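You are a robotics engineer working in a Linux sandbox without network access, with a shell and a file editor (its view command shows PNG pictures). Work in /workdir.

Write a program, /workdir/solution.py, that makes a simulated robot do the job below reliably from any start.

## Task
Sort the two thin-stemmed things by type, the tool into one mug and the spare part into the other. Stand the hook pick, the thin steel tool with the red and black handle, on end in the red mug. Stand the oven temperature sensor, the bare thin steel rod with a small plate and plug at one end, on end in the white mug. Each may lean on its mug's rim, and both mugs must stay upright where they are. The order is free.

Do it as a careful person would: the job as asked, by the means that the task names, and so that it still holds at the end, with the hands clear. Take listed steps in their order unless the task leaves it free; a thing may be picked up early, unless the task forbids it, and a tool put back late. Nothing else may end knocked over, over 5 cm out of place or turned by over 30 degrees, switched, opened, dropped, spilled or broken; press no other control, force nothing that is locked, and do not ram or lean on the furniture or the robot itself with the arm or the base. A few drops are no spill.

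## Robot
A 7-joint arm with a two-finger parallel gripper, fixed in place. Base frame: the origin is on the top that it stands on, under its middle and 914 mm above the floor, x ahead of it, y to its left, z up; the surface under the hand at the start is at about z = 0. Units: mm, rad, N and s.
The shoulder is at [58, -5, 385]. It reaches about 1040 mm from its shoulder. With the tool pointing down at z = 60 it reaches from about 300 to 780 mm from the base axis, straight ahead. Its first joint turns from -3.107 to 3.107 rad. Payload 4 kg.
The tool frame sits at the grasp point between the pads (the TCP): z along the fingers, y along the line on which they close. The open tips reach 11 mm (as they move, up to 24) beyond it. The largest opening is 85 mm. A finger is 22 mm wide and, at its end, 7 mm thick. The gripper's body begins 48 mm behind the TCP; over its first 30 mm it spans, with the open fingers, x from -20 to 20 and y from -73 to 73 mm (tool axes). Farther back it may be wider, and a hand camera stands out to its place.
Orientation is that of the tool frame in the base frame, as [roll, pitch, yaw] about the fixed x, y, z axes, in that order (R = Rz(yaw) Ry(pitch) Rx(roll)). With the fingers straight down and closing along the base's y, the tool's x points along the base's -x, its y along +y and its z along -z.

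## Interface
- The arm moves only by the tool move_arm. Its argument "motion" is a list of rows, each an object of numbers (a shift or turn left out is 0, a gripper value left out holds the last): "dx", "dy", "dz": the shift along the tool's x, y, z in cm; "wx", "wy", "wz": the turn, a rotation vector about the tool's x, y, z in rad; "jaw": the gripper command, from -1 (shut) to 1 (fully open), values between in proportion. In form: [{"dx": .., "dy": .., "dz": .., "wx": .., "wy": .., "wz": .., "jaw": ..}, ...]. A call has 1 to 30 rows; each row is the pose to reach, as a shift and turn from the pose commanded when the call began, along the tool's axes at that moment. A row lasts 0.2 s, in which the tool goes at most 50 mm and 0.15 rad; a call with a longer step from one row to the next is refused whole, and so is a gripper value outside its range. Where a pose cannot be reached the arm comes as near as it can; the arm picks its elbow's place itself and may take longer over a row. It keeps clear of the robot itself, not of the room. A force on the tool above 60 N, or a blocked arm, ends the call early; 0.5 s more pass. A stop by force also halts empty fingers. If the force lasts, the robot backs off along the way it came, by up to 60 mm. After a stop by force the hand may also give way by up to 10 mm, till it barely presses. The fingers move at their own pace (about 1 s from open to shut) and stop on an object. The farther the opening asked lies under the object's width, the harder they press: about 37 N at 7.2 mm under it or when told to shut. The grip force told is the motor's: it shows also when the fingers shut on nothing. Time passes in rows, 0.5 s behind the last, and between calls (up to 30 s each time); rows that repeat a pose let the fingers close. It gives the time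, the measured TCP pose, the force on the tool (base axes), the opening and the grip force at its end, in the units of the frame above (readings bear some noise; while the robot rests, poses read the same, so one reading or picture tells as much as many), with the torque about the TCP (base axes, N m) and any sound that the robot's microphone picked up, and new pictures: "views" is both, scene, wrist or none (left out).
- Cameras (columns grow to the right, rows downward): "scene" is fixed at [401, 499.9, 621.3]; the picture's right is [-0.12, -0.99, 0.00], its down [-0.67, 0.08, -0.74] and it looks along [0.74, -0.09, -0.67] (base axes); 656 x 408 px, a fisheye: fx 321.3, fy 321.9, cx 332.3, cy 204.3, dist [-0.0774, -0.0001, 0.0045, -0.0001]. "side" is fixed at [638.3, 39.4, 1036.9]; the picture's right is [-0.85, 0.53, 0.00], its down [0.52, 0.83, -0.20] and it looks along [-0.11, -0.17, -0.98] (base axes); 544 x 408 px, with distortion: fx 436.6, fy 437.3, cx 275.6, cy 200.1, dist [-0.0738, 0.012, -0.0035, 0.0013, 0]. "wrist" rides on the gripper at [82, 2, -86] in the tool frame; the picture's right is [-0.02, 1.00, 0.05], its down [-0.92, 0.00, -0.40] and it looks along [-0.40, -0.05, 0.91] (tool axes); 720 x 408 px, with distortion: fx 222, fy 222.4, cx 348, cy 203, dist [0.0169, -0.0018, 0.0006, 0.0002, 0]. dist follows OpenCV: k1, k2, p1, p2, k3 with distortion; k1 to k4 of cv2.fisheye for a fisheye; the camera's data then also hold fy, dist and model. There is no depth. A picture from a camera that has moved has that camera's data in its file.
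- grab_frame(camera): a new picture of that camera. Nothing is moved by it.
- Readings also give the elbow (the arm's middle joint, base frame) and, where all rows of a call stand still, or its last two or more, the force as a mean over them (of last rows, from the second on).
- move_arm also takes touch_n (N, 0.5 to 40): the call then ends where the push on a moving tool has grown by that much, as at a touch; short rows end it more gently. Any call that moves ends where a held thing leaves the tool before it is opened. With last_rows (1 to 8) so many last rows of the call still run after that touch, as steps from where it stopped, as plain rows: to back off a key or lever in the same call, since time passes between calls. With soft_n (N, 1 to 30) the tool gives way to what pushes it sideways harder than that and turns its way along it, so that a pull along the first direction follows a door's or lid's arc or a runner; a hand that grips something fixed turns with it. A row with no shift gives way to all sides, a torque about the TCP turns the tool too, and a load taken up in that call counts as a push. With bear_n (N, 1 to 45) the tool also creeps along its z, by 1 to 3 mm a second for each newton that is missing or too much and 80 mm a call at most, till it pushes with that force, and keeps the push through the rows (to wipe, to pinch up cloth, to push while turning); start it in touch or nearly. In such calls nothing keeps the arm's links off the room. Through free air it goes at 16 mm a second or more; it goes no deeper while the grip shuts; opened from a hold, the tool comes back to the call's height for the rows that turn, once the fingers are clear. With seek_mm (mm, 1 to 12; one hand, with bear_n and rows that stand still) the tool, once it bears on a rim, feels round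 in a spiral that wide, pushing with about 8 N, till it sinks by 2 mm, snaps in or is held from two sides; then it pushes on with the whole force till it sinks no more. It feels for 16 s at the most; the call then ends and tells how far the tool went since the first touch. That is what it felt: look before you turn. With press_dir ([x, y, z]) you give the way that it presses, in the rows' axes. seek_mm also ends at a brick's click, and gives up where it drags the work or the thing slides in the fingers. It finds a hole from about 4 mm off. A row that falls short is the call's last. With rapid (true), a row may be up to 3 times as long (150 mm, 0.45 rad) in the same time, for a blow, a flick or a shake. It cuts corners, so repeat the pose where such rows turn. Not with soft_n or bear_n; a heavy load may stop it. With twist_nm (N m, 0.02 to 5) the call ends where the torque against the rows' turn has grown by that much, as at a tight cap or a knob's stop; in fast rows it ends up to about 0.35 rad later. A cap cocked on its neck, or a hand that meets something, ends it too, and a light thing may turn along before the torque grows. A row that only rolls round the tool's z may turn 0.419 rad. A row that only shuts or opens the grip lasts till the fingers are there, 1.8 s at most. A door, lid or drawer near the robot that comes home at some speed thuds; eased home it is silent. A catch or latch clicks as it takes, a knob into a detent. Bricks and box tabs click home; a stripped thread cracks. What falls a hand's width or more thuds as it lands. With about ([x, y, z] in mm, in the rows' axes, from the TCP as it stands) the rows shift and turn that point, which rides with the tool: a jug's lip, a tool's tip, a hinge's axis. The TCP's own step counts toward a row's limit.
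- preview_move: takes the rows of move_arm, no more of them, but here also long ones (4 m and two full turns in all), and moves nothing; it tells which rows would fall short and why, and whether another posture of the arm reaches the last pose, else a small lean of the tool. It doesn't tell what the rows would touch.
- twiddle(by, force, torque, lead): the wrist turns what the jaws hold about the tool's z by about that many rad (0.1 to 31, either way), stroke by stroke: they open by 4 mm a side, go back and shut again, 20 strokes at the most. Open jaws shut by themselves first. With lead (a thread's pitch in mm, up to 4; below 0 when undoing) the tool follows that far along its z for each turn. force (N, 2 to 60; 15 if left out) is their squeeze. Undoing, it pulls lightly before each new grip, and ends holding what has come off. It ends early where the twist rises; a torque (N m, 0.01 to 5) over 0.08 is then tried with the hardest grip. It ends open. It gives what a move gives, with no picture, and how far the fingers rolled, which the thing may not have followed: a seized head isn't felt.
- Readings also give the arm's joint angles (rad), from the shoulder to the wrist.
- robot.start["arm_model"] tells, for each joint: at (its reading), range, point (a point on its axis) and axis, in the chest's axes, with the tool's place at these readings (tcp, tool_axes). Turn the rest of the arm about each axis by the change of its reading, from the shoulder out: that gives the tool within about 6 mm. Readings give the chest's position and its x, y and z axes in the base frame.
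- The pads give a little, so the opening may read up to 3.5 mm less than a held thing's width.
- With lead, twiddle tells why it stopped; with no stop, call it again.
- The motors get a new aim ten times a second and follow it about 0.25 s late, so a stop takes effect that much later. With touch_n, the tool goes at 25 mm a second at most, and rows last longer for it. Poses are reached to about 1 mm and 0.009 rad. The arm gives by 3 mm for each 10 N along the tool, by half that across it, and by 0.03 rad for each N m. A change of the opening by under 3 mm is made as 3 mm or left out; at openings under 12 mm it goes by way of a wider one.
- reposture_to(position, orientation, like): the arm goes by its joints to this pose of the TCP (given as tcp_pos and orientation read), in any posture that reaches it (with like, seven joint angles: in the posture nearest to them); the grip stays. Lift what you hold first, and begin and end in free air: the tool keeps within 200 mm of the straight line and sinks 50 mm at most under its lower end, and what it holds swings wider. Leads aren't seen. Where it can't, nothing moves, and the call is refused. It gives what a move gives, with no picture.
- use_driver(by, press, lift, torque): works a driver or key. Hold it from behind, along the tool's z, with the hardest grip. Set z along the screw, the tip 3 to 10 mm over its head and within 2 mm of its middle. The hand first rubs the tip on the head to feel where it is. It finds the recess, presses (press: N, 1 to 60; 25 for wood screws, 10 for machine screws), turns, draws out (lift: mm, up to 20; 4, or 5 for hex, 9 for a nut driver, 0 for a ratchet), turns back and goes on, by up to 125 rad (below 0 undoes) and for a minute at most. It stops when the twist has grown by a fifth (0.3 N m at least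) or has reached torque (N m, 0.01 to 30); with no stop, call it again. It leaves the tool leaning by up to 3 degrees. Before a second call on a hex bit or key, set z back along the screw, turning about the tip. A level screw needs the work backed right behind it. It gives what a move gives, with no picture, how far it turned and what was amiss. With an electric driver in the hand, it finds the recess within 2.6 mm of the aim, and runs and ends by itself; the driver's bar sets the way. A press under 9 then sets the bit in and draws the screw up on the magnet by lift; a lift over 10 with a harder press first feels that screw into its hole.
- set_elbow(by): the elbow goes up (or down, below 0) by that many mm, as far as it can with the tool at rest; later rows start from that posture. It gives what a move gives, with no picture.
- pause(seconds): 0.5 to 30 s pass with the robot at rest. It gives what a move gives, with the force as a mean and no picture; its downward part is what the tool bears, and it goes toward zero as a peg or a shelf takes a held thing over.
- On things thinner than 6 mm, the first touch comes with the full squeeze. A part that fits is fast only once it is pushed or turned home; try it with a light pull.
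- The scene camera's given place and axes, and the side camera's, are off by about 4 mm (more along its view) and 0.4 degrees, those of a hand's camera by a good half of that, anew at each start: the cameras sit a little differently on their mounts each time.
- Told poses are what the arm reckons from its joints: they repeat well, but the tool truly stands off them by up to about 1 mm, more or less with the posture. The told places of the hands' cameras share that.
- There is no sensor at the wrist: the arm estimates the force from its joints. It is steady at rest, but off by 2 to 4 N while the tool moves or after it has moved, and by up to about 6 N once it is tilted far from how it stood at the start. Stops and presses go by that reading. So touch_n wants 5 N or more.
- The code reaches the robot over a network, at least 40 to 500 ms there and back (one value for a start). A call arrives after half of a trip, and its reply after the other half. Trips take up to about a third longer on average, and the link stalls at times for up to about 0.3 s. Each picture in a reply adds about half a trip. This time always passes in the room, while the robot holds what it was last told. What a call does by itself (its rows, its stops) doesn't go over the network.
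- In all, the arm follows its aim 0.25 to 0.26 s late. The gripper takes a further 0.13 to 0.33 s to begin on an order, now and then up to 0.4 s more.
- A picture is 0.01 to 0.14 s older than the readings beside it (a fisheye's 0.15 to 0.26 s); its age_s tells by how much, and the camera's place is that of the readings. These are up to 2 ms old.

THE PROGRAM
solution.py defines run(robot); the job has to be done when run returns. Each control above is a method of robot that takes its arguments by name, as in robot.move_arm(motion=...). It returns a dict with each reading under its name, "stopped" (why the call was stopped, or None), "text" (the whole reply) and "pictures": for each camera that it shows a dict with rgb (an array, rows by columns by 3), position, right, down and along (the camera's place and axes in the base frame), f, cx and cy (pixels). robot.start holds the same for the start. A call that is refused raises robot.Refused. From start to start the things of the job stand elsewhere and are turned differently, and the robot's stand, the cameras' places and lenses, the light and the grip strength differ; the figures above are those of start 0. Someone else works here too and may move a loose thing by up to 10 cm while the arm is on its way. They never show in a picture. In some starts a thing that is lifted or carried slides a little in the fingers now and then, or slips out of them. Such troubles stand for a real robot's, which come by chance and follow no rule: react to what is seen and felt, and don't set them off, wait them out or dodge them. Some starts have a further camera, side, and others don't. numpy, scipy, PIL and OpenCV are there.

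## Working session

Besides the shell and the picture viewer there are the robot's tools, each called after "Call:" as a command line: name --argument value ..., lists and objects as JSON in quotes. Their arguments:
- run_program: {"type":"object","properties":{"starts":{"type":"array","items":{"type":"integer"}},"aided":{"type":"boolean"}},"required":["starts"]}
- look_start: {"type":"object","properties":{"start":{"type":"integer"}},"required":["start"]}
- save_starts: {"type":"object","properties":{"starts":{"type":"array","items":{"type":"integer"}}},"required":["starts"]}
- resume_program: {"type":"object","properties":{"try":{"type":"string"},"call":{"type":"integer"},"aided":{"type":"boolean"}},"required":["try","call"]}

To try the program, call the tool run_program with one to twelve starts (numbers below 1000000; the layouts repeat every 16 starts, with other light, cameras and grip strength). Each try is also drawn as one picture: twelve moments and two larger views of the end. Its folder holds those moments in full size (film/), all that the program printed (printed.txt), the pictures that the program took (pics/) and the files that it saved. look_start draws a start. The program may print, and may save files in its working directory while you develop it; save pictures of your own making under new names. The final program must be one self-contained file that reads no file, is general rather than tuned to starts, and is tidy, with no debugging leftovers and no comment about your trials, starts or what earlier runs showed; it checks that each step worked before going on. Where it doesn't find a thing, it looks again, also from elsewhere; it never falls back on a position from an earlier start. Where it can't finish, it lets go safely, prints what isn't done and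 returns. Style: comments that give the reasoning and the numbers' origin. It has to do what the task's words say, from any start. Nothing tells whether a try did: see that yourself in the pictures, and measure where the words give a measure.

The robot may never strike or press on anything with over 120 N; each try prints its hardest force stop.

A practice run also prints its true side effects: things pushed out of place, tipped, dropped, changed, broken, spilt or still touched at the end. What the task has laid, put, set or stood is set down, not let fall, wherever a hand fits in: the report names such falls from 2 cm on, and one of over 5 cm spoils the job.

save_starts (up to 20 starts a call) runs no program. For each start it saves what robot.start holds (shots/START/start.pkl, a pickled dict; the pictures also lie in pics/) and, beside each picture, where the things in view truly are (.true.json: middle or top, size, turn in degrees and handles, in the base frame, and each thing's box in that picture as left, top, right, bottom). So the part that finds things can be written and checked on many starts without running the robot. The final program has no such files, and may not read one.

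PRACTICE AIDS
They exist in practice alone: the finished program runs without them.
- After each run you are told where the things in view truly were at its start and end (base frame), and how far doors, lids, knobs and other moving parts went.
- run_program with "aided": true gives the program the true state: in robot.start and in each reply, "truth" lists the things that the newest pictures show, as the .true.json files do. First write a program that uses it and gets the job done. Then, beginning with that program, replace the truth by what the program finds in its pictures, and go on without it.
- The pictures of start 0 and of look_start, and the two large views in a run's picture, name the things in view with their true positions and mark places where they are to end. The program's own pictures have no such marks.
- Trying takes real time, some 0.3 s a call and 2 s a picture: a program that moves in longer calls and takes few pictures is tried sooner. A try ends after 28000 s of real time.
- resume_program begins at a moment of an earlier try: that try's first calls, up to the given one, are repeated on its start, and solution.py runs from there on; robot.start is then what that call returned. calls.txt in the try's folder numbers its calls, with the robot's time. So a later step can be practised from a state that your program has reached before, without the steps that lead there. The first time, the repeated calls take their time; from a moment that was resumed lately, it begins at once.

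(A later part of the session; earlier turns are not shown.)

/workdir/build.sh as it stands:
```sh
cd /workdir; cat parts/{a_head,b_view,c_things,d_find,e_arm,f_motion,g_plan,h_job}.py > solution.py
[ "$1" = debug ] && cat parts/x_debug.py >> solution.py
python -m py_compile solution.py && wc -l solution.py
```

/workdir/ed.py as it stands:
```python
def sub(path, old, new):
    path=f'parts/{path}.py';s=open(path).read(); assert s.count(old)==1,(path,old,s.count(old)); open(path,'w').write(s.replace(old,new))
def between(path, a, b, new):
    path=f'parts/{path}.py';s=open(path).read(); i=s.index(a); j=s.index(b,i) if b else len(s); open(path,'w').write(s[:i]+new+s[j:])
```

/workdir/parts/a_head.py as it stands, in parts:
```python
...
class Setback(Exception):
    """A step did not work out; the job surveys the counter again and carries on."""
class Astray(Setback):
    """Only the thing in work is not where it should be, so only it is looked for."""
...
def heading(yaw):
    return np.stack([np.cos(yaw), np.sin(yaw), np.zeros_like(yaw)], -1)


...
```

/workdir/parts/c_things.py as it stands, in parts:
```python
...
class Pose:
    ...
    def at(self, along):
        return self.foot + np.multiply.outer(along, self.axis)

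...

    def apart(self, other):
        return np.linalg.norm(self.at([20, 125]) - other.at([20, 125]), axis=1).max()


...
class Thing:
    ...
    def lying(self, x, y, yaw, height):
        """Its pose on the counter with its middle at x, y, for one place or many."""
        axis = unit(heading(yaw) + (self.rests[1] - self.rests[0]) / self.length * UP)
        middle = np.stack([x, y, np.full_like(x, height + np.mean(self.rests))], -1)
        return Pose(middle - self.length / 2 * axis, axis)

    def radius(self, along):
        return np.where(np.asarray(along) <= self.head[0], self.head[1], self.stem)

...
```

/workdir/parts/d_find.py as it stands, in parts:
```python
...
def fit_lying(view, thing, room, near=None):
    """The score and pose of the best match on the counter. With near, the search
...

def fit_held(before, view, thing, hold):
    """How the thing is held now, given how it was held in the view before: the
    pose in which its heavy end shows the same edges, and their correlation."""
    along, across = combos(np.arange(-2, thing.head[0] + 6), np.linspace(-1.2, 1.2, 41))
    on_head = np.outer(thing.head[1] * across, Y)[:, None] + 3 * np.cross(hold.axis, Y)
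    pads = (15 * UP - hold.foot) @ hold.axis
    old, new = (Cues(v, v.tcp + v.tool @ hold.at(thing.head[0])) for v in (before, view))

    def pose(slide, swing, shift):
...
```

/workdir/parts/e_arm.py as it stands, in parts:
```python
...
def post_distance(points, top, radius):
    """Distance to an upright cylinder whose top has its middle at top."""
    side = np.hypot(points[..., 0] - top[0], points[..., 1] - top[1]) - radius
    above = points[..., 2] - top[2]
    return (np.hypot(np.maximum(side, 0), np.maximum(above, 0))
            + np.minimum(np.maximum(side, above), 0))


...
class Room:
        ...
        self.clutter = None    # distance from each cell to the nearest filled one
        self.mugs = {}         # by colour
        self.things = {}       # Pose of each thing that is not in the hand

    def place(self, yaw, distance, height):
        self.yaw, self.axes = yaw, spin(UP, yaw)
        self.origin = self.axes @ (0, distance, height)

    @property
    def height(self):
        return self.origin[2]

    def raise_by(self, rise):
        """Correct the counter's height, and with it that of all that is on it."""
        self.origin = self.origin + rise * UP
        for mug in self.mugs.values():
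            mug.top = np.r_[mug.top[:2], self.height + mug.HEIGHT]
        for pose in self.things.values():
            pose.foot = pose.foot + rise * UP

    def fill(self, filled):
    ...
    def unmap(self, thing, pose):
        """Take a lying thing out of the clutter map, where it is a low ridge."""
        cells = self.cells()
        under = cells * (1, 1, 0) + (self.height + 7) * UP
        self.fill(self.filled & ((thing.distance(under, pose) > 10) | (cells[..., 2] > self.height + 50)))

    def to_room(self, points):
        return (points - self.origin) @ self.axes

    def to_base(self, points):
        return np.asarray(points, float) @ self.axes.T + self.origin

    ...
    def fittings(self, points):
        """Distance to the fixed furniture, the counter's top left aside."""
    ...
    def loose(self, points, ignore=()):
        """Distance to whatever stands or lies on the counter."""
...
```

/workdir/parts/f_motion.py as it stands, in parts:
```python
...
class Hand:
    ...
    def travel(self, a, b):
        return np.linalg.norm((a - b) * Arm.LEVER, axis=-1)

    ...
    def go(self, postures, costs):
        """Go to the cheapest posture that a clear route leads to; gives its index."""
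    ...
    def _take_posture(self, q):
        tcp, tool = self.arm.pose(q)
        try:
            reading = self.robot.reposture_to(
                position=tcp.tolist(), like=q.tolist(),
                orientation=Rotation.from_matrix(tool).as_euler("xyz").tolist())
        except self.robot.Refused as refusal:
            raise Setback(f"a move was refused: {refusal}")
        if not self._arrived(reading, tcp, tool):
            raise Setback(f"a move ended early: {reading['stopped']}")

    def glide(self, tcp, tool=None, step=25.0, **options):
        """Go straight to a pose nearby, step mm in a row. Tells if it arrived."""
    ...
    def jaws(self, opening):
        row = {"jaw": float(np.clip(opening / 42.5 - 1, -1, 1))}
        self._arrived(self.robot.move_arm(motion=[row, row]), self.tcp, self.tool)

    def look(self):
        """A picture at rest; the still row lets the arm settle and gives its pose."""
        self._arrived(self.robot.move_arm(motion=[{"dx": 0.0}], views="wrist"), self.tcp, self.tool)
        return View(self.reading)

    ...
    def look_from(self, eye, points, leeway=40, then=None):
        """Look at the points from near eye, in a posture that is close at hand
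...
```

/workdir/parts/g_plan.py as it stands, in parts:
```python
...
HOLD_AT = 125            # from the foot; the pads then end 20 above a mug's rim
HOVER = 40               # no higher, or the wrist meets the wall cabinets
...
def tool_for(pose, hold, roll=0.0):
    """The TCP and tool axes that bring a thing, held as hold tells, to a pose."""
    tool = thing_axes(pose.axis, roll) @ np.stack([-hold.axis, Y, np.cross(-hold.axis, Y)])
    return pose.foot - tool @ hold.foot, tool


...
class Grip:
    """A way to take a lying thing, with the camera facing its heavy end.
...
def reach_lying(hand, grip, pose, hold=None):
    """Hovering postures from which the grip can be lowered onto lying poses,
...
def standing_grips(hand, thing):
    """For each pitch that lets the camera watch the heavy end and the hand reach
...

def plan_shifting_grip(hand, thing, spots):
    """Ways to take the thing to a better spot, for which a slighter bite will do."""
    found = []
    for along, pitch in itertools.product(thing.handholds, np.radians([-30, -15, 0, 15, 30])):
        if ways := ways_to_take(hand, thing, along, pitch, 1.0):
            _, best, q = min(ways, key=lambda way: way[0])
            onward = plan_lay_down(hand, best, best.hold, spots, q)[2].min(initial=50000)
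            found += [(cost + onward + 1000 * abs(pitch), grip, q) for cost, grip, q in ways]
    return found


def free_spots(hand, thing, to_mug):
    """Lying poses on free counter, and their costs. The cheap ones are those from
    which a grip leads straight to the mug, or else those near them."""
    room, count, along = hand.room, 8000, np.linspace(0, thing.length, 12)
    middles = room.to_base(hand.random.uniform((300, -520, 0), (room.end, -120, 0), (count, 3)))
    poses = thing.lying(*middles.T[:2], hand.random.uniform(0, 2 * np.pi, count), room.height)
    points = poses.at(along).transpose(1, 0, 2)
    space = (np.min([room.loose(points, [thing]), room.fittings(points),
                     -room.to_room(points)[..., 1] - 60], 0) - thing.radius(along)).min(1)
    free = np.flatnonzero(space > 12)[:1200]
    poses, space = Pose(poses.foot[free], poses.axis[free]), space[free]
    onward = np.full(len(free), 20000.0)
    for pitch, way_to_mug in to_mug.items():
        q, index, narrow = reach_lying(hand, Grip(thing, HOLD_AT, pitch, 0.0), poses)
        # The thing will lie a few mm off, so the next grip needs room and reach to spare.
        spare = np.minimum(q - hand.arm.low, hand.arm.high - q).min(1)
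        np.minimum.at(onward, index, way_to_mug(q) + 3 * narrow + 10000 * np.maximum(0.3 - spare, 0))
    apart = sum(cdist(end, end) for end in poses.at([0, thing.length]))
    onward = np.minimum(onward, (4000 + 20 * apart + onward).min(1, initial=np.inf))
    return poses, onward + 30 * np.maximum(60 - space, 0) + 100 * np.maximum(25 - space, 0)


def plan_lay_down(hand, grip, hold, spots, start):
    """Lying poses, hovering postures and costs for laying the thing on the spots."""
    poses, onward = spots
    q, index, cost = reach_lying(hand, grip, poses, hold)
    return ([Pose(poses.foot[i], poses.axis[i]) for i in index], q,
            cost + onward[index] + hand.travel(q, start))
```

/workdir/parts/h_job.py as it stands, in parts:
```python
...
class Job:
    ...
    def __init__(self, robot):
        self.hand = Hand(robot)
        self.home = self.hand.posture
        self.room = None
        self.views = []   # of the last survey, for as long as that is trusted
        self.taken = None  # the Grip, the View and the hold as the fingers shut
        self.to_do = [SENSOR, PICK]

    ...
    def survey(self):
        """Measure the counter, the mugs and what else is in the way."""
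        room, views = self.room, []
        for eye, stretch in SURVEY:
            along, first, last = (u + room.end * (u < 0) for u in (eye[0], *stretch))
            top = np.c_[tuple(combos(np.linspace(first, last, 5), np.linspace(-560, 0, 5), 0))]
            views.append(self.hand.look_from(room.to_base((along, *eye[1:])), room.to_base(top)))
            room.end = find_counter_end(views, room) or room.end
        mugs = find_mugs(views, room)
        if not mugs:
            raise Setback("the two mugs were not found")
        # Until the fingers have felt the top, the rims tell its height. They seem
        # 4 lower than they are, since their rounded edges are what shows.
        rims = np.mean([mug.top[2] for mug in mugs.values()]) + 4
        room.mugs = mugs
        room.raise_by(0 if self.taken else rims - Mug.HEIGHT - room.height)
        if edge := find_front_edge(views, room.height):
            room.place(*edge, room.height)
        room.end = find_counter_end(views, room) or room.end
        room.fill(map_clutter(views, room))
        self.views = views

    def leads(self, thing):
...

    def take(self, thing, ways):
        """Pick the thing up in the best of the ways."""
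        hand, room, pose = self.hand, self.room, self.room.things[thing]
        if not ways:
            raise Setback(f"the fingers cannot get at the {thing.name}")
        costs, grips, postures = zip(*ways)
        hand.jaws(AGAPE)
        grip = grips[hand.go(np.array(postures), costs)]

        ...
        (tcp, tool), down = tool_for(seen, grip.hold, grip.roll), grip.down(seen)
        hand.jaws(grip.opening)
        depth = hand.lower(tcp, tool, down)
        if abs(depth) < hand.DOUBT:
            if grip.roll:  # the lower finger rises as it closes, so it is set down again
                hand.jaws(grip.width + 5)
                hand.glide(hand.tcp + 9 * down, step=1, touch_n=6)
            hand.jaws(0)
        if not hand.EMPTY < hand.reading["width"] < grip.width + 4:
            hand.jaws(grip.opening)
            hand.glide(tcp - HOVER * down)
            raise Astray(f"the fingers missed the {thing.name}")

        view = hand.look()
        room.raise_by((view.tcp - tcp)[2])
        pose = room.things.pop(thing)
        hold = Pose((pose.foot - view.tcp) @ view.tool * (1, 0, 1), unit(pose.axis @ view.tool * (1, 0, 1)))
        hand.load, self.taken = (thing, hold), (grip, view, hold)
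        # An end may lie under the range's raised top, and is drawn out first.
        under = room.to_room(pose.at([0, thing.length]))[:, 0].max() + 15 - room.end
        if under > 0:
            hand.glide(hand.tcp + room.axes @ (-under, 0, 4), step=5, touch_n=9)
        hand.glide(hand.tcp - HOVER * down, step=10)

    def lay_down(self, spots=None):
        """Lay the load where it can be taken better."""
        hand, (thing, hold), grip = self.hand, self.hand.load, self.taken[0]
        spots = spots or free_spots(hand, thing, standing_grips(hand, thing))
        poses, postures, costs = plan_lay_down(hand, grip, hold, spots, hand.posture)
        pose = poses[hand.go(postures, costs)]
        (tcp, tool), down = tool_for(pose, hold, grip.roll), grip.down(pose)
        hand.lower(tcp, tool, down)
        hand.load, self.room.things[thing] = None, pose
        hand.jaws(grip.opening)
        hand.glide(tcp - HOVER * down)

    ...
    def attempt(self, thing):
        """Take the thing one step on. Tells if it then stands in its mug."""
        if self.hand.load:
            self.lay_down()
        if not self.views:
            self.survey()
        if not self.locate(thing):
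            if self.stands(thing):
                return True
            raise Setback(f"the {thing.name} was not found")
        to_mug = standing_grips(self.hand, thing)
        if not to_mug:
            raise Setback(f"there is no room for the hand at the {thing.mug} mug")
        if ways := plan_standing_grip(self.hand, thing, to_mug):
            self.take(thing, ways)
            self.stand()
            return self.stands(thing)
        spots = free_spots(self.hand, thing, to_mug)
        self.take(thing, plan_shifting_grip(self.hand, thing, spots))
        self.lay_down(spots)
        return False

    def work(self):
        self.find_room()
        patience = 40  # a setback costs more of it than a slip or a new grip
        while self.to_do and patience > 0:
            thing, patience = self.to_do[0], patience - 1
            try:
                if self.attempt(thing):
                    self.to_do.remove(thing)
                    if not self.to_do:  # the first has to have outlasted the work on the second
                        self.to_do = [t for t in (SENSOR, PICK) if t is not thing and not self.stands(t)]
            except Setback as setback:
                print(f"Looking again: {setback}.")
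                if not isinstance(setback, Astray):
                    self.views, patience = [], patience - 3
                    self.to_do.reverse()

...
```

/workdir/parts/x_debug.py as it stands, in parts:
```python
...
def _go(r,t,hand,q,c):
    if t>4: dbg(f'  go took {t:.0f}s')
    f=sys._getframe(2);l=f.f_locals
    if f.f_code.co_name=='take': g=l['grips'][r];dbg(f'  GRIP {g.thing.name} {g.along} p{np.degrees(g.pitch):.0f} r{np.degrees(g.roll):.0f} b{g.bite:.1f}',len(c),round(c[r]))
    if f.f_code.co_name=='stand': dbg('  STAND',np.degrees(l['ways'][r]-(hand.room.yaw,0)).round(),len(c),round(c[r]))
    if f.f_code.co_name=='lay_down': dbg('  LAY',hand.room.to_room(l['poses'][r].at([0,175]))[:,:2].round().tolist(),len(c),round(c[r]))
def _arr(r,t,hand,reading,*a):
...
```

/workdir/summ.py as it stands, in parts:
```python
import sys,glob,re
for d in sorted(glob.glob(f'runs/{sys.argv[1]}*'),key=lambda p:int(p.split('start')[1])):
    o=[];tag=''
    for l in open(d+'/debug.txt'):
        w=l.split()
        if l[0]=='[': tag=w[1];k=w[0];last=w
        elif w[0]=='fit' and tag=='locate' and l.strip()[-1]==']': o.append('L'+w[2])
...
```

```bash
cd /workdir && cp -r parts parts_bak2 && cat > e1.py <<'EOF'
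from ed import *
sub('h_job','''        self.views = []   # of the last survey, for as long as that is trusted
        self.taken = None  # the Grip, the View and the hold as the fingers shut
''','''        self.surveyed = False
        self.leads = {}    # for each thing, the survey's poses until they are followed up
        self.taken = None  # the Grip, the View and the hold as the fingers last shut
''')
between('h_job','''        self.views = views
''','''    def take(self''','''        self.surveyed = True
        for thing in self.to_do:
            self.leads[thing] = find_leads(views, thing, room)
            if thing not in room.things or room.things[thing].lies:
                room.things[thing] = self.leads[thing][0]  # to keep the fingers off it

    def follow_up(self, thing, lead):
        """Tells if the thing lies near that pose, and notes where. Two views have
        to agree, since a likeness on something taller shifts with the eye."""
        room, margin = self.room, 40 * heading(np.arange(4) * np.pi / 2)
        for _ in range(3):
            around = np.vstack(lead.at(np.linspace(0, thing.length, 5))[:, None] + margin)
            view = self.hand.look_from(lead.at(80) + room.axes @ (-40, 70, 250), around, 30)
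            score, pose = fit_lying(view, thing, room, lead)
            middle = pose.at(np.linspace(20, 125, 8))
            off_mugs = min(post_distance(middle, mug.top, 30).min() for mug in room.mugs.values())
            if score < 0.35 or off_mugs < 0:
                return False
            if pose.apart(lead) < 20:
                room.things[thing] = pose
                return True
            lead = pose
        return False

    def locate(self, thing):
        """Tells if the thing lies where it was last, or else where a survey shows it."""
        if thing not in self.leads:
            if self.follow_up(thing, self.room.things[thing]):
                return True
            self.survey()
        for lead in self.leads.pop(thing):
            if self.follow_up(thing, lead):
                self.room.unmap(thing, lead)
                self.room.unmap(thing, self.room.things[thing])
                return True
        return False

''')
sub('h_job','''        if not self.views:
''','''        if not self.surveyed:
''')
sub('h_job','self.views, patience = [], patience - 3','self.surveyed, patience = False, patience - 3')
sub('h_job','''        if not hand.EMPTY < hand.reading["width"] < grip.width + 4:
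            hand.jaws(grip.opening)
            hand.glide(tcp - HOVER * down)
            raise Astray(f"the fingers missed the {thing.name}")

        view = hand.look()
        room.raise_by((view.tcp - tcp)[2])
        pose''','''        view = hand.look()
        held = hand.EMPTY < hand.reading["width"] < grip.width + 4
        # The first good grip tells the top's height. Other touches can only lower
        # it, since a finger may have come down on something.
        rise = (view.tcp - tcp)[2]
        room.raise_by(rise if held and not self.taken else min(rise, 0))
        if not held:
            hand.jaws(grip.opening)
            hand.glide(tcp - HOVER * down)
            raise Astray(f"the fingers missed the {thing.name}")

        pose''')
sub('c_things','''    def apart(self, other):''','''    @property
    def lies(self):
        return self.axis[2] < 0.5

    def apart(self, other):''')
sub('d_find','''def fit_held(before''','''def find_leads(views, thing, room):
    """The poses that the views make out for the thing, those that agree most first."""
    fits, leads = [fit_lying(view, thing, room) for view in views], []
    while fits:
        support = [sum(score for score, other in fits if other.apart(pose) < 30) for _, pose in fits]
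        leads.append(fits[np.argmax(support)][1])
        fits = [(score, pose) for score, pose in fits if pose.apart(leads[-1]) >= 30]
    return leads


def fit_held(before''')
sub('f_motion','''            raise Setback(f"a move ended early: {reading['stopped']}")''','''            # The robot may stop for a slip as late as in the move after it.
            slip = not self.load and "held thing" in str(reading["stopped"])
            raise (Astray if slip else Setback)(f"a move ended early: {reading['stopped']}")''')
between('g_plan','def free_spots(',None,'''def free_spots(hand, thing, to_mug):
    """Spots (x, y, yaw) of free counter for the thing, and their costs. The cheap ones
    are those from which a grip leads straight to the mug, or else those near them."""
    room, count, along = hand.room, 8000, np.linspace(0, thing.length, 12)
    middles = room.to_base(hand.random.uniform((300, -520, 0), (room.end, -120, 0), (count, 3)))
    spots = np.c_[middles[:, :2], hand.random.uniform(0, 2 * np.pi, count)]
    points = thing.lying(*spots.T, room.height).at(along).transpose(1, 0, 2)
    space = (np.min([room.loose(points, [thing]), room.fittings(points),
                     -room.to_room(points)[..., 1] - 60], 0) - thing.radius(along)).min(1)
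    spots, space = spots[space > 12][:1200], space[space > 12][:1200]
    poses, onward = thing.lying(*spots.T, room.height), np.full(len(spots), 20000.0)
    for pitch, way_to_mug in to_mug.items():
        q, index, narrow = reach_lying(hand, Grip(thing, HOLD_AT, pitch, 0.0), poses)
        # The thing will lie a few mm off, so the next grip needs room and reach to spare.
        spare = np.minimum(q - hand.arm.low, hand.arm.high - q).min(1)
        cost = way_to_mug(q) + 3 * narrow + 10000 * np.maximum(0.3 - spare, 0)
        np.minimum.at(onward, index, cost)
    apart = sum(cdist(end, end) for end in poses.at([0, thing.length]))
    onward = np.minimum(onward, (4000 + 20 * apart + onward).min(1, initial=np.inf))
    return spots, onward + 30 * np.maximum(60 - space, 0) + 100 * np.maximum(25 - space, 0)


def plan_lay_down(hand, grip, hold, free, start):
    """Spots, hovering postures and costs for laying the thing on the free spots."""
    spots, onward = free
    q, index, cost = reach_lying(hand, grip, grip.thing.lying(*spots.T, hand.room.height), hold)
    return spots[index], q, cost + onward[index] + hand.travel(q, start)


''')
sub('g_plan','def plan_shifting_grip(hand, thing, spots):','def plan_shifting_grip(hand, thing, free):')
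sub('g_plan','best.hold, spots, q)','best.hold, free, q)')
between('h_job','    def lay_down(','        (tcp, tool), down = tool_for(pose, hold, grip.roll)','''    def lay_down(self, free=None):
        """Lay the load where it can be taken better."""
        hand, (thing, hold), grip = self.hand, self.hand.load, self.taken[0]
        free = free or free_spots(hand, thing, standing_grips(hand, thing))
        spots, postures, costs = plan_lay_down(hand, grip, hold, free, hand.posture)
        pose = thing.lying(*spots[hand.go(postures, costs)], self.room.height)
''')
sub('h_job','''        spots = free_spots(self.hand, thing, to_mug)
        self.take(thing, plan_shifting_grip(self.hand, thing, spots))
        self.lay_down(spots)''','''        free = free_spots(self.hand, thing, to_mug)
        self.take(thing, plan_shifting_grip(self.hand, thing, free))
        self.lay_down(free)''')
sub('x_debug',"hand.room.to_room(l['poses'][r].at([0,175]))","hand.room.to_room(l['thing'].lying(*l['spots'][r],0).at([0,175]))")
EOF
python e1.py && bash build.sh debug; grep -h "STOP" runs/009*/debug.txt | cut -c1-110 | sort | uniq -c | sort -rn | head -5; python summ.py 009
```

```text
1537 solution.py
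      1   STOP the held thing left the tool; the commanded pose is now the measured one [-0.1, 1.1, 0.0]
009_start1 368.2s real483: SURVEY L0.92 <o125 p0 r-8 c5945> H0.62 ![5]not where[,757,-359,65,] L0.43 L0.82 <o80 p-15 r0 c4536> H0.67 d-1.5 LAY2649 d-1.7 L0.89 <o125 p22 r0 c2613> H0.40 d0.3 ![12]slip[,340,-164,61,] L0.86 <o125 p22 r0 c2593> H0.43 d0.6 h0.55 STAND805 h0.35 STAND388 h0.29 d3.8 s1.1 s1.1 L0.91 <h125 p0 r16 c3881> H0.82 d-2.1 h0.82 STAND737 h0.66 d4.0 s0.9 s0.6 s1.1 s1.1
009_start4 281.6s real422: SURVEY L0.64 <o125 p22 r0 c2938> H0.59 d9.1 ![5]missed[,689,-348,66,] L0.55 L0.54 <o60 p15 r12 c5070> H0.55 d8.2 ![9]slip[,680,-389,56,] L0.81 <o125 p22 r0 c2832> H0.64 d-0.3 h0.43 STAND482 h0.33 d2.9 s1.0 s0.5 L0.94 <h125 p0 r16 c3844> H0.68 d-1.4 h0.77 STAND899 h0.68 d2.2 s0.9 s0.9 s1.0 s0.5
009_start5 347.3s real463: SURVEY L0.66 <o60 p15 r12 c4838> H0.61 d0.5 LAY2029 d1.1 L0.87 <o125 p22 r0 c2796> H0.72 d-0.0 ![9]slip[,803,-331,66,] L0.84 <o125 p22 r0 c2827> H0.72 d0.0 ![12]slip[,803,-327,66,] L0.80 <o125 p22 r0 c2845> H0.72 d-0.0 h0.52 STAND394 h0.42 d2.5 s1.0 s0.5 L0.57 <h125 p0 r16 c4736> H0.73 d-1.2 h0.77 STAND1352 h0.72 d0.3 s1.2 s0.6 s1.2 s0.5
009_start9 413.1s real555: SURVEY L0.81 <o100 p-15 r0 c4333> H0.54 d-0.8 ![6]slip[,771,-377,65,] L0.83 <o60 p-15 r0 c4038> H0.53 d0.2 LAY2329 d-2.4 L0.85 <o125 p22 r0 c2462> H0.56 d0.1 ![12]slip[,412,-182,103,] L0.84 L0.84 <o125 p8 r0 c3040> H0.64 d0.2 ![16]slip[,486,-301,154,] L0.64 L0.61 <o125 p8 r0 c3832> H0.49 d0.1 h0.58 STAND711 h0.50 d-3.1 s1.0 s1.1 L0.99 <h125 p0 r12 c5303> H0.75 d-0.9 go took 4s h0.83 STAND1247 h0.69 d3.1 s1.0 s1.2 s0.5 s0.7
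009_start13 579.6s real726: SURVEY L0.79 <o60 p0 r-16 c5524> H0.74 d0.7 LAY1947 d-1.1 L0.64 <o125 p22 r0 c2945> H0.62 ![8]not where[,621,-386,66,] L0.61 L0.61 <o125 p22 r0 c2693> H0.57 d-0.2 ![12]slip[,631,-315,94,] L0.60 L0.52 <o125 p8 r0 c3754> H0.56 d-8.5 ![16]slip[,635,-327,64,] L0.57 <o80 p15 r0 c3523> H0.59 d9.0 LAY1425 d9.1 L0.88 <o125 p22 r0 c2610> H0.81 d0.4 h0.49 STAND586 h0.43 d-0.0 s1.1 s0.8 L1.08 <h125 p0 r12 c3793> H0.84 d-0.8 ![29]slip[,601,-290,117,] ![29]left the[,601,-290,117,] SURVEY L0.73 L0.99 <h125 p0 r16 c3958> H0.81 d-1.8 h0.65 STAND643 h0.74 d3.7 s1.0 s0.7 s0.9 s0.8
009_start14 336.8s real495: SURVEY L0.57 <o125 p0 r8 c5176> H0.32 ![5]not where[,731,-396,65,] L0.62 L0.59 <o60 p15 r16 c5684> H0.59 d-3.4 LAY2313 d-2.1 L0.90 <o125 p22 r0 c2681> H0.72 d-0.1 h0.58 STAND461 h0.55 d0.2 s0.9 s0.5 L1.03 <h125 p0 r16 c4298> H0.72 d-1.1 ![19]slip[,551,-313,110,] L0.96 L1.04 <h125 p0 r16 c3932> H0.81 d-2.1 h0.78 STAND919 h0.78 d3.1 s1.3 s1.0 s0.7 s0.8
009_start15 260.2s real368: SURVEY L0.56 <o125 p8 r4 c3701> H0.63 d2.1 h0.61 STAND634 h0.53 STAND467 h0.54 d-4.4 s1.2 s1.0 L1.02 <h125 p8 r20 c4111> H0.88 d-1.5 ![14]slip[,518,-293,123,] L1.14 L1.17 <h125 p8 r20 c3927> H0.92 d-2.6 h0.73 STAND1089 h0.56 STAND1280 h0.71 STAND773 h0.73 d4.3 s1.3 s0.7 s0.9 s0.4 s0.7
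009_start23 298.3s real421: SURVEY L0.76 <o60 p0 r0 c4599> H0.80 d3.9 LAY2453 d3.7 L0.89 <o125 p22 r0 c2620> H0.74 d0.3 h0.52 STAND510 h0.56 d4.0 s1.1 s0.7 L1.17 <h125 p0 r20 c4595> H0.89 d-1.7 h0.79 STAND1374 h0.71 d2.9 s1.2 s1.2 s1.1 s0.6
```

Call:
run_program --starts '[18,19,22,24,26,27,28,16]' --aided true

```text
start 18: the program ran to its end; ended at 372 s after 139 calls; force stops 0; side effects: none; picture: runs/010_start18/film.png
truly, at the start (base frame, mm): hook pick middle [697.0, -147.0, 9.0], turned -58.0 degrees; mug middle [511.0, 90.0, 47.0], turned -14.0 degrees; oven temperature sensor middle [799.0, -269.0, 5.0], turned 104.0 degrees; mug middle [482.0, -141.0, 47.0], turned -51.0 degrees; driver chuck middle [619.0, 60.0, 197.0], turned to -0.0 degrees (shut 0.0, open 360.0); direction switch middle [681.0, 119.0, 173.0], slid to -4.0 (shut -4.0, open 4.0); driver trigger middle [669.0, 103.0, 154.0], slid to -0.0 (shut 0.0, open 7.0); impact driver middle [683.0, 115.0, 140.0], turned -139.0 degrees; battery pack middle [687.0, 118.0, 19.0], turned -139.0 degrees
truly, at the end (base frame, mm): hook pick middle [479.0, 62.0, 111.0], turned -114.0 degrees; mug middle [511.0, 89.0, 47.0], turned -14.0 degrees; oven temperature sensor middle [470.0, -156.0, 90.0], turned 90.0 degrees; mug middle [482.0, -141.0, 47.0], turned -51.0 degrees; driver chuck middle [619.0, 60.0, 197.0], turned to -0.0 degrees (shut 0.0, open 360.0); direction switch middle [681.0, 119.0, 173.0], slid to -4.0 (shut -4.0, open 4.0); driver trigger middle [669.0, 103.0, 154.0], slid to -0.0 (shut 0.0, open 7.0); impact driver middle [683.0, 115.0, 140.0], turned -139.0 degrees; battery pack middle [687.0, 118.0, 19.0], turned -139.0 degrees
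truly, parts that move: driver chuck turns from 0 (shut) to 360 (open) degrees: -0 at the start, -0 to -0 on the way, -0 at the end; direction switch slides from -4 (shut) to 4 (open) mm: -4 at the start, -4 to -4 on the way, -4 at the end; driver trigger slides from 0 (shut) to 7 (open) mm: -0 at the start, -0 to -0 on the way, -0 at the end; battery pack release button turns from 0 (shut) to 14 (open) degrees: -0 at the start, -0 to -0 on the way, -0 at the end; pliers handle turns from 0 (shut) to 32 (open) degrees: -0 at the start, -0 to -0 on the way, -0 at the end; pan drawer slides from 0 (shut) to 400 (open) mm: 0 at the start, 0 to 0 on the way, 0 at the end; mixer whisk turns from 0 (shut) to 360 (open) degrees: -0 at the start, -0 to -0 on the way, -0 at the end; mixer head turns from 0 (shut) to 45 (open) degrees: -0 at the start, -0 to -0 on the way, -0 at the end
Looking again: the oven temperature sensor slipped out of the fingers.
Looking again: a move ended early: the held thing left the tool; the commanded pose is now the measured one.
Looking again: the oven temperature sensor slipped out of the fingers.

start 19: the program ran to its end; ended at 363 s after 130 calls; force stops 0; side effects: none; picture: runs/010_start19/film.png
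truly, at the start (base frame, mm): hook pick middle [679.0, -197.0, 8.0], turned -88.0 degrees; mug middle [520.0, 67.0, 45.0], turned -120.0 degrees; oven temperature sensor middle [826.0, -271.0, 4.0], turned 94.0 degrees; mug middle [472.0, -145.0, 45.0], turned -143.0 degrees; driver chuck middle [599.0, 91.0, 196.0], turned to -0.0 degrees (shut 0.0, open 360.0); impact driver middle [683.0, 82.0, 139.0], turned 174.0 degrees; range knob middle [718.0, -30.0, 12.0], turned -158.0 degrees; battery pack middle [687.0, 82.0, 18.0], turned 174.0 degrees; battery pack release button middle [743.0, 76.0, 25.0], turned to -0.0 degrees (shut 0.0, open 14.0); milk frother middle [320.0, -458.0, 167.0], turned -171.0 degrees
truly, at the end (base frame, mm): hook pick middle [500.0, 59.0, 106.0], turned -133.0 degrees; mug middle [520.0, 67.0, 45.0], turned -120.0 degrees; oven temperature sensor middle [503.0, -156.0, 87.0], turned 136.0 degrees; mug middle [472.0, -145.0, 45.0], turned -143.0 degrees; driver chuck middle [599.0, 91.0, 196.0], turned to -0.0 degrees (shut 0.0, open 360.0); driver trigger middle [664.0, 84.0, 153.0], slid to -0.0 (shut 0.0, open 7.0); impact driver middle [683.0, 82.0, 139.0], turned 174.0 degrees; range knob middle [718.0, -30.0, 12.0], turned -158.0 degrees; battery pack middle [687.0, 82.0, 18.0], turned 174.0 degrees; battery pack release button middle [743.0, 76.0, 25.0], turned to -0.0 degrees (shut 0.0, open 14.0); milk frother middle [320.0, -458.0, 167.0], turned -171.0 degrees
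truly, parts that move: driver chuck turns from 0 (shut) to 360 (open) degrees: -0 at the start, -0 to -0 on the way, -0 at the end; battery pack release button turns from 0 (shut) to 14 (open) degrees: -0 at the start, -0 to -0 on the way, -0 at the end; direction switch slides from -4 (shut) to 4 (open) mm: -4 at the start, -4 to -4 on the way, -4 at the end; driver trigger slides from 0 (shut) to 7 (open) mm: -0 at the start, -0 to -0 on the way, -0 at the end; microwave start key slides from 0 (shut) to 2 (open) mm: -0 at the start, -0 to -0 on the way, -0 at the end; microwave nine key slides from 0 (shut) to 2 (open) mm: -0 at the start, -0 to -0 on the way, -0 at the end; microwave six key slides from 0 (shut) to 2 (open) mm: -0 at the start, -0 to -0 on the way, -0 at the end; microwave zero key slides from 0 (shut) to 2 (open) mm: -0 at the start, -0 to -0 on the way, -0 at the end
Looking again: the oven temperature sensor is not where it was.

start 22: the program ran to its end; ended at 313 s after 125 calls; force stops 0; side effects: none; picture: runs/010_start22/film.png
truly, at the start (base frame, mm): hook pick middle [607.0, -252.0, 9.0], turned -93.0 degrees; mug middle [449.0, 52.0, 46.0], turned 118.0 degrees; oven temperature sensor middle [699.0, -297.0, 4.0], turned 67.0 degrees; mug middle [390.0, -101.0, 46.0], turned 159.0 degrees; direction switch middle [607.0, 14.0, 173.0], slid to -4.0 (shut -4.0, open 4.0); driver chuck middle [542.0, -40.0, 197.0], turned to -0.0 degrees (shut 0.0, open 360.0); driver trigger middle [593.0, -1.0, 154.0], slid to -0.0 (shut 0.0, open 7.0); impact driver middle [609.0, 11.0, 139.0], turned -143.0 degrees; battery pack middle [612.0, 14.0, 19.0], turned -143.0 degrees
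truly, at the end (base frame, mm): hook pick middle [445.0, 2.0, 109.0], turned -111.0 degrees; mug middle [449.0, 52.0, 46.0], turned 118.0 degrees; oven temperature sensor middle [398.0, -135.0, 89.0], turned 75.0 degrees; mug middle [390.0, -101.0, 46.0], turned 159.0 degrees; direction switch middle [607.0, 14.0, 173.0], slid to -4.0 (shut -4.0, open 4.0); driver chuck middle [542.0, -40.0, 197.0], turned to -0.0 degrees (shut 0.0, open 360.0); driver trigger middle [593.0, -1.0, 154.0], slid to -0.0 (shut 0.0, open 7.0); impact driver middle [609.0, 11.0, 139.0], turned -143.0 degrees; battery pack release button middle [657.0, 47.0, 26.0], turned to -0.0 degrees (shut 0.0, open 14.0); battery pack middle [612.0, 14.0, 19.0], turned -143.0 degrees
truly, parts that move: direction switch slides from -4 (shut) to 4 (open) mm: -4 at the start, -4 to -4 on the way, -4 at the end; driver chuck turns from 0 (shut) to 360 (open) degrees: -0 at the start, -0 to -0 on the way, -0 at the end; driver trigger slides from 0 (shut) to 7 (open) mm: -0 at the start, -0 to -0 on the way, -0 at the end; battery pack release button turns from 0 (shut) to 14 (open) degrees: -0 at the start, -0 to -0 on the way, -0 at the end; microwave zero key slides from 0 (shut) to 2 (open) mm: -0 at the start, -0 to -0 on the way, -0 at the end; microwave eight key slides from 0 (shut) to 2 (open) mm: -0 at the start, -0 to -0 on the way, -0 at the end; microwave clear key slides from 0 (shut) to 2 (open) mm: -0 at the start, -0 to -0 on the way, -0 at the end; microwave five key slides from 0 (shut) to 2 (open) mm: -0 at the start, -0 to -0 on the way, -0 at the end

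start 24: the program ran to its end; ended at 286 s after 118 calls; force stops 0; side effects: none; picture: runs/010_start24/film.png
truly, at the start (base frame, mm): hook pick middle [311.0, -602.0, 5.0], turned -130.0 degrees; mug middle [357.0, -297.0, 42.0], turned 123.0 degrees; oven temperature sensor middle [295.0, -735.0, 1.0], turned 60.0 degrees; mug middle [155.0, -470.0, 42.0], turned 45.0 degrees; driver chuck middle [403.0, -415.0, 193.0], turned to -0.0 degrees (shut 0.0, open 360.0); impact driver middle [487.0, -410.0, 136.0], turned -177.0 degrees; battery pack middle [492.0, -410.0, 15.0], turned -177.0 degrees; range knob middle [442.0, -514.0, 10.0], turned 148.0 degrees; knob bezel middle [510.0, -501.0, -1.0], turned 157.0 degrees; range knob middle [526.0, -582.0, 10.0], turned 97.0 degrees
truly, at the end (base frame, mm): hook pick middle [332.0, -324.0, 103.0], turned -165.0 degrees; mug middle [357.0, -297.0, 42.0], turned 123.0 degrees; oven temperature sensor middle [123.0, -504.0, 85.0], turned 57.0 degrees; mug middle [155.0, -470.0, 42.0], turned 45.0 degrees; driver chuck middle [403.0, -415.0, 193.0], turned to -0.0 degrees (shut 0.0, open 360.0); impact driver middle [487.0, -410.0, 136.0], turned -177.0 degrees; battery pack middle [492.0, -410.0, 15.0], turned -177.0 degrees; range knob middle [442.0, -514.0, 10.0], turned 148.0 degrees; knob bezel middle [510.0, -501.0, -1.0], turned 157.0 degrees; range knob middle [526.0, -582.0, 10.0], turned 97.0 degrees
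truly, parts that move: driver chuck turns from 0 (shut) to 360 (open) degrees: -0 at the start, -0 to -0 on the way, -0 at the end; direction switch slides from -4 (shut) to 4 (open) mm: -4 at the start, -4 to -4 on the way, -4 at the end; driver trigger slides from 0 (shut) to 7 (open) mm: -0 at the start, -0 to -0 on the way, -0 at the end; battery pack release button turns from 0 (shut) to 14 (open) degrees: -0 at the start, -0 to -0 on the way, -0 at the end; microwave start key slides from 0 (shut) to 2 (open) mm: -0 at the start, -0 to -0 on the way, -0 at the end; microwave nine key slides from 0 (shut) to 2 (open) mm: -0 at the start, -0 to -0 on the way, -0 at the end; microwave six key slides from 0 (shut) to 2 (open) mm: -0 at the start, -0 to -0 on the way, -0 at the end; microwave zero key slides from 0 (shut) to 2 (open) mm: -0 at the start, -0 to -0 on the way, -0 at the end

start 26: the program ran to its end; ended at 293 s after 118 calls; force stops 0; side effects: none; picture: runs/010_start26/film.png
truly, at the start (base frame, mm): hook pick middle [675.0, -128.0, 9.0], turned -66.0 degrees; mug middle [474.0, 96.0, 46.0], turned -177.0 degrees; oven temperature sensor middle [833.0, -194.0, 5.0], turned 101.0 degrees; mug middle [453.0, -46.0, 46.0], turned 55.0 degrees; driver chuck middle [588.0, 92.0, 197.0], turned to -0.0 degrees (shut 0.0, open 360.0); direction switch middle [648.0, 152.0, 173.0], slid to -4.0 (shut -4.0, open 4.0); driver trigger middle [636.0, 136.0, 154.0], slid to -0.0 (shut 0.0, open 7.0); impact driver middle [650.0, 149.0, 140.0], turned -138.0 degrees
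truly, at the end (base frame, mm): hook pick middle [483.0, 61.0, 107.0], turned -102.0 degrees; mug middle [474.0, 96.0, 46.0], turned -177.0 degrees; oven temperature sensor middle [443.0, -89.0, 89.0], turned 90.0 degrees; mug middle [453.0, -46.0, 46.0], turned 55.0 degrees; driver chuck middle [588.0, 92.0, 197.0], turned to -0.0 degrees (shut 0.0, open 360.0); direction switch middle [648.0, 152.0, 173.0], slid to -4.0 (shut -4.0, open 4.0); driver trigger middle [636.0, 136.0, 154.0], slid to -0.0 (shut 0.0, open 7.0); impact driver middle [650.0, 149.0, 140.0], turned -138.0 degrees
truly, parts that move: driver chuck turns from 0 (shut) to 360 (open) degrees: -0 at the start, -0 to -0 on the way, -0 at the end; direction switch slides from -4 (shut) to 4 (open) mm: -4 at the start, -4 to -4 on the way, -4 at the end; driver trigger slides from 0 (shut) to 7 (open) mm: -0 at the start, -0 to -0 on the way, -0 at the end; battery pack release button turns from 0 (shut) to 14 (open) degrees: -0 at the start, -0 to -0 on the way, -0 at the end; microwave start key slides from 0 (shut) to 2 (open) mm: -0 at the start, -0 to -0 on the way, -0 at the end; microwave nine key slides from 0 (shut) to 2 (open) mm: -0 at the start, -0 to -0 on the way, -0 at the end; pliers handle turns from 0 (shut) to 32 (open) degrees: -0 at the start, -0 to -0 on the way, -0 at the end; microwave zero key slides from 0 (shut) to 2 (open) mm: -0 at the start, -0 to -0 on the way, -0 at the end

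start 27: the program ran to its end; ended at 283 s after 115 calls; force stops 0; side effects: none; picture: runs/010_start27/film.png
truly, at the start (base frame, mm): hook pick middle [656.0, -128.0, 4.0], turned -57.0 degrees; mug middle [475.0, 64.0, 41.0], turned -70.0 degrees; oven temperature sensor middle [807.0, -199.0, 0.0], turned 79.0 degrees; mug middle [448.0, -105.0, 41.0], turned -174.0 degrees; driver chuck middle [589.0, 80.0, 192.0], turned to -0.0 degrees (shut 0.0, open 360.0); direction switch middle [650.0, 140.0, 168.0], slid to -4.0 (shut -4.0, open 4.0); impact driver middle [652.0, 136.0, 134.0], turned -138.0 degrees; battery pack middle [655.0, 139.0, 14.0], turned -138.0 degrees; knob bezel middle [722.0, 105.0, -2.0], turned -137.0 degrees; range knob middle [684.0, 43.0, 9.0], turned -131.0 degrees
truly, at the end (base frame, mm): hook pick middle [451.0, 48.0, 102.0], turned -119.0 degrees; mug middle [475.0, 64.0, 41.0], turned -70.0 degrees; oven temperature sensor middle [481.0, -127.0, 83.0], turned 121.0 degrees; mug middle [448.0, -105.0, 41.0], turned -174.0 degrees; driver chuck middle [589.0, 80.0, 192.0], turned to -0.0 degrees (shut 0.0, open 360.0); direction switch middle [650.0, 140.0, 168.0], slid to -4.0 (shut -4.0, open 4.0); driver trigger middle [637.0, 123.0, 149.0], slid to -0.0 (shut 0.0, open 7.0); impact driver middle [652.0, 136.0, 134.0], turned -138.0 degrees; battery pack middle [655.0, 139.0, 14.0], turned -138.0 degrees; knob bezel middle [722.0, 105.0, -2.0], turned -137.0 degrees; range knob middle [684.0, 43.0, 9.0], turned -131.0 degrees
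truly, parts that move: driver chuck turns from 0 (shut) to 360 (open) degrees: -0 at the start, -0 to -0 on the way, -0 at the end; direction switch slides from -4 (shut) to 4 (open) mm: -4 at the start, -4 to -4 on the way, -4 at the end; driver trigger slides from 0 (shut) to 7 (open) mm: -0 at the start, -0 to -0 on the way, -0 at the end; battery pack release button turns from 0 (shut) to 14 (open) degrees: -0 at the start, -0 to -0 on the way, -0 at the end; microwave start key slides from 0 (shut) to 2 (open) mm: -0 at the start, -0 to -0 on the way, -0 at the end; microwave nine key slides from 0 (shut) to 2 (open) mm: -0 at the start, -0 to -0 on the way, -0 at the end; microwave zero key slides from 0 (shut) to 2 (open) mm: -0 at the start, -0 to -0 on the way, -0 at the end; microwave six key slides from 0 (shut) to 2 (open) mm: -0 at the start, -0 to -0 on the way, -0 at the end

start 28: the program ran to its end; ended at 659 s after 206 calls; force stops 0; side effects: none; picture: runs/010_start28/film.png
truly, at the start (base frame, mm): hook pick middle [701.0, -162.0, 9.0], turned -51.0 degrees; mug middle [494.0, 21.0, 47.0], turned 49.0 degrees; oven temperature sensor middle [863.0, -238.0, 5.0], turned 106.0 degrees; mug middle [472.0, -128.0, 47.0], turned -177.0 degrees; driver chuck middle [602.0, 29.0, 197.0], turned to -0.0 degrees (shut 0.0, open 360.0); direction switch middle [656.0, 94.0, 173.0], slid to -4.0 (shut -4.0, open 4.0); impact driver middle [659.0, 91.0, 140.0], turned -133.0 degrees; battery pack middle [662.0, 94.0, 19.0], turned -133.0 degrees; milk frother middle [342.0, -433.0, 168.0], turned 172.0 degrees; battery pack release button middle [700.0, 135.0, 26.0], turned to -0.0 degrees (shut 0.0, open 14.0); electric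 corkscrew middle [257.0, -400.0, 163.0], turned -147.0 degrees; range knob middle [749.0, 33.0, 14.0], turned -142.0 degrees; range knob middle [779.0, -28.0, 14.0], turned 166.0 degrees
truly, at the end (base frame, mm): hook pick middle [474.0, -28.0, 109.0], turned -105.0 degrees; mug middle [494.0, 21.0, 47.0], turned 49.0 degrees; oven temperature sensor middle [507.0, -151.0, 90.0], turned 120.0 degrees; mug middle [472.0, -128.0, 47.0], turned -177.0 degrees; driver chuck middle [602.0, 29.0, 197.0], turned to -0.0 degrees (shut 0.0, open 360.0); driver trigger middle [646.0, 76.0, 154.0], slid to -0.0 (shut 0.0, open 7.0); direction switch middle [656.0, 94.0, 173.0], slid to -4.0 (shut -4.0, open 4.0); impact driver middle [659.0, 91.0, 140.0], turned -133.0 degrees; battery pack middle [662.0, 94.0, 19.0], turned -133.0 degrees; milk frother middle [342.0, -433.0, 168.0], turned 172.0 degrees; battery pack release button middle [700.0, 135.0, 26.0], turned to -0.0 degrees (shut 0.0, open 14.0); range knob middle [749.0, 33.0, 14.0], turned -142.0 degrees; electric corkscrew middle [257.0, -400.0, 163.0], turned -147.0 degrees; range knob middle [779.0, -28.0, 14.0], turned 166.0 degrees
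truly, parts that move: driver chuck turns from 0 (shut) to 360 (open) degrees: -0 at the start, -0 to -0 on the way, -0 at the end; direction switch slides from -4 (shut) to 4 (open) mm: -4 at the start, -4 to -4 on the way, -4 at the end; battery pack release button turns from 0 (shut) to 14 (open) degrees: -0 at the start, -0 to -0 on the way, -0 at the end; driver trigger slides from 0 (shut) to 7 (open) mm: -0 at the start, -0 to -0 on the way, -0 at the end; pliers handle turns from 0 (shut) to 32 (open) degrees: -0 at the start, -0 to -0 on the way, -0 at the end; microwave start key slides from 0 (shut) to 2 (open) mm: -0 at the start, -0 to -0 on the way, -0 at the end; microwave nine key slides from 0 (shut) to 2 (open) mm: -0 at the start, -0 to -0 on the way, -0 at the end; microwave zero key slides from 0 (shut) to 2 (open) mm: -0 at the start, -0 to -0 on the way, -0 at the end
Looking again: the oven temperature sensor is not where it was.
Looking again: the oven temperature sensor slipped out of the fingers.
Looking again: the oven temperature sensor slipped out of the fingers.
Looking again: the oven temperature sensor is not where it was.
Looking again: the oven temperature sensor is not where it was.
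Looking again: the hook pick slipped out of the fingers.

start 16: the program ran to its end; ended at 300 s after 110 calls; force stops 0; side effects: none; picture: runs/010_start16/film.png
truly, at the start (base frame, mm): hook pick middle [660.0, -227.0, 10.0], turned -84.0 degrees; mug middle [489.0, 14.0, 47.0], turned -177.0 degrees; oven temperature sensor middle [861.0, -187.0, 6.0], turned -93.0 degrees; mug middle [466.0, -107.0, 47.0], turned -72.0 degrees; driver chuck middle [573.0, 32.0, 198.0], turned to -0.0 degrees (shut 0.0, open 360.0); driver trigger middle [635.0, 48.0, 155.0], slid to -0.0 (shut 0.0, open 7.0); direction switch middle [654.0, 56.0, 174.0], slid to -4.0 (shut -4.0, open 4.0); impact driver middle [654.0, 52.0, 140.0], turned -166.0 degrees; battery pack middle [659.0, 54.0, 20.0], turned -166.0 degrees; range knob middle [705.0, -40.0, 14.0], turned -137.0 degrees; corkscrew button middle [218.0, -392.0, 221.0], slid to -0.0 (shut 0.0, open 2.0); knob bezel middle [753.0, 26.0, 4.0], turned -131.0 degrees
truly, at the end (base frame, mm): hook pick middle [477.0, -6.0, 108.0], turned -150.0 degrees; mug middle [489.0, 14.0, 47.0], turned -177.0 degrees; oven temperature sensor middle [433.0, -89.0, 88.0], turned 0.0 degrees; mug middle [466.0, -107.0, 47.0], turned -72.0 degrees; driver chuck middle [573.0, 32.0, 198.0], turned to -0.0 degrees (shut 0.0, open 360.0); driver trigger middle [635.0, 48.0, 155.0], slid to -0.0 (shut 0.0, open 7.0); direction switch middle [654.0, 56.0, 174.0], slid to -4.0 (shut -4.0, open 4.0); impact driver middle [654.0, 52.0, 140.0], turned -166.0 degrees; battery pack middle [659.0, 54.0, 20.0], turned -166.0 degrees; range knob middle [705.0, -40.0, 14.0], turned -137.0 degrees; corkscrew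 button middle [218.0, -392.0, 221.0], slid to -0.0 (shut 0.0, open 2.0); knob bezel middle [753.0, 26.0, 4.0], turned -131.0 degrees
truly, parts that move: driver chuck turns from 0 (shut) to 360 (open) degrees: -0 at the start, -0 to -0 on the way, -0 at the end; driver trigger slides from 0 (shut) to 7 (open) mm: -0 at the start, -0 to -0 on the way, -0 at the end; direction switch slides from -4 (shut) to 4 (open) mm: -4 at the start, -4 to -4 on the way, -4 at the end; corkscrew button slides from 0 (shut) to 2 (open) mm: -0 at the start, -0 to -0 on the way, -0 at the end; pliers handle turns from 0 (shut) to 32 (open) degrees: -0 at the start, -0 to -0 on the way, -0 at the end; battery pack release button turns from 0 (shut) to 14 (open) degrees: -0 at the start, -0 to -0 on the way, -0 at the end; microwave start key slides from 0 (shut) to 2 (open) mm: -0 at the start, -0 to -0 on the way, -0 at the end; microwave nine key slides from 0 (shut) to 2 (open) mm: -0 at the start, -0 to -0 on the way, -0 at the end
```

```bash
cd /workdir && python summ.py 010
```

```text
010_start16 295.1s real406: SURVEY L1.08 <o60 p15 r16 c5367> H0.76 d-1.5 LAY1877 d0.6 L0.97 <o125 p22 r0 c2849> H0.76 d0.4 h0.53 STAND640 h0.51 d0.7 s1.2 s1.1 L1.05 <h125 p0 r12 c4835> H0.75 d-0.8 h0.82 STAND1403 h0.82 d1.8 s1.2 s0.6 s1.3 s1.2 s1.1
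010_start18 364.1s real482: SURVEY L0.54 <o100 p-30 r0 c4830> H0.38 d-0.0 no route 0 no route 30 LAY4143 d0.4 L0.87 <o125 p15 r0 c3178> H0.69 d-0.2 ![9]slip[,577,-256,66,] ![9]left the[,577,-256,66,] L0.89 <o125 p15 r0 c3133> H0.68 d-0.0 ![12]slip[,572,-250,66,] L0.92 <o125 p15 r0 c3117> H0.65 d-0.0 h0.54 STAND609 h0.47 d3.4 s0.8 s0.9 L0.88 <h125 p0 r12 c4030> H0.73 d-1.1 h0.84 STAND705 h0.69 d4.0 s1.2 s1.0 s0.9 s0.5
010_start19 358.8s real482: SURVEY L1.08 <o60 p-15 r-12 c5395> H0.43 ![5]not where[,804,-374,67,] L0.58 L0.71 <o60 p-15 r-24 c8493> H0.63 d4.5 no route 0 no route 30 LAY3234 d-0.9 L0.66 <o125 p38 r0 c3514> H0.86 d-1.6 h0.51 STAND367 h0.53 d-1.4 s0.8 s1.2 L1.15 <h125 p0 r-20 c4614> H0.78 d-3.4 h0.71 STAND1008 h0.79 d-0.5 s1.2 s0.8 s0.7 s1.2
010_start22 305.5s real434: SURVEY L0.81 <o80 p-15 r0 c5249> H0.60 d2.6 LAY3240 d-0.6 L0.89 <o125 p22 r0 c3247> H0.82 d-0.2 h0.54 STAND553 h0.60 d-0.4 s1.1 s0.8 L1.06 <h125 p0 r16 c4196> H0.72 d-1.5 h0.81 STAND778 h0.63 d3.3 s0.9 s0.9 s1.1 s1.0
010_start24 266.8s real366: SURVEY L0.43 <o60 p-30 r0 c4693> H0.53 d3.4 LAY2508 d-0.2 L0.77 <o125 p22 r0 c3050> H0.72 d-0.0 h0.53 STAND592 h0.62 d-2.7 s0.8 s1.0 L0.92 <h125 p0 r-20 c4182> H0.75 d-1.9 h0.74 STAND843 h0.70 d2.4 s1.1 s1.0 s0.9 s1.0
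010_start26 274.7s real383: SURVEY L0.62 <o60 p-15 r-8 c5544> H0.61 d-8.9 LAY2713 d0.6 L0.72 <o125 p22 r0 c2700> H0.69 d0.2 h0.58 STAND523 h0.54 d-1.6 s0.9 s1.0 L0.91 <h125 p0 r16 c4301> H0.79 d-1.5 h0.83 STAND866 h0.80 d6.5 s0.8 s0.9 s0.9 s0.8
010_start27 279.1s real376: SURVEY L0.60 <o80 p-15 r-8 c5251> H0.70 d0.9 LAY2489 d-0.3 L0.92 <o125 p22 r0 c2459> H0.76 d-0.5 h0.57 STAND403 h0.55 d2.3 s1.1 s1.2 L1.15 <h125 p0 r12 c3811> H0.87 d-1.7 h0.85 STAND707 h0.80 d2.5 s1.2 s1.0 s1.2 s1.2
010_start28 654.6s real816: SURVEY L0.64 L0.64 <o60 p-15 r-16 c5957> H0.51 ![6]not where[,828,-396,67,] L0.56 L0.64 <o60 p-15 r0 c5225> H0.49 d-3.9 ![10]slip[,773,-380,65,] L0.65 <o60 p-15 r0 c5372> H0.51 d0.5 ![13]slip[,771,-385,65,] L0.77 <o150 p-30 r0 c5249> H0.14 ![15]not where[,793,-468,66,] L0.69 <o150 p-30 r0 c5362> H0.17 ![17]not where[,793,-468,66,] L0.80 <o60 p-15 r0 c5481> H0.50 d-0.1 LAY2908 d-2.0 L0.76 <o125 p22 r0 c2506> H0.53 d-0.1 h0.59 STAND407 h0.47 d0.7 s0.3 s1.1 s0.3 s1.0 L0.86 <h125 p0 r12 c4142> H0.83 d-1.3 ![32]slip[,682,-320,104,] L0.92 L0.90 <h125 p0 r12 c3764> H0.84 d-1.7 h0.72 STAND977 h0.74 d3.4 s0.8 s0.8 s0.6 s1.1
```

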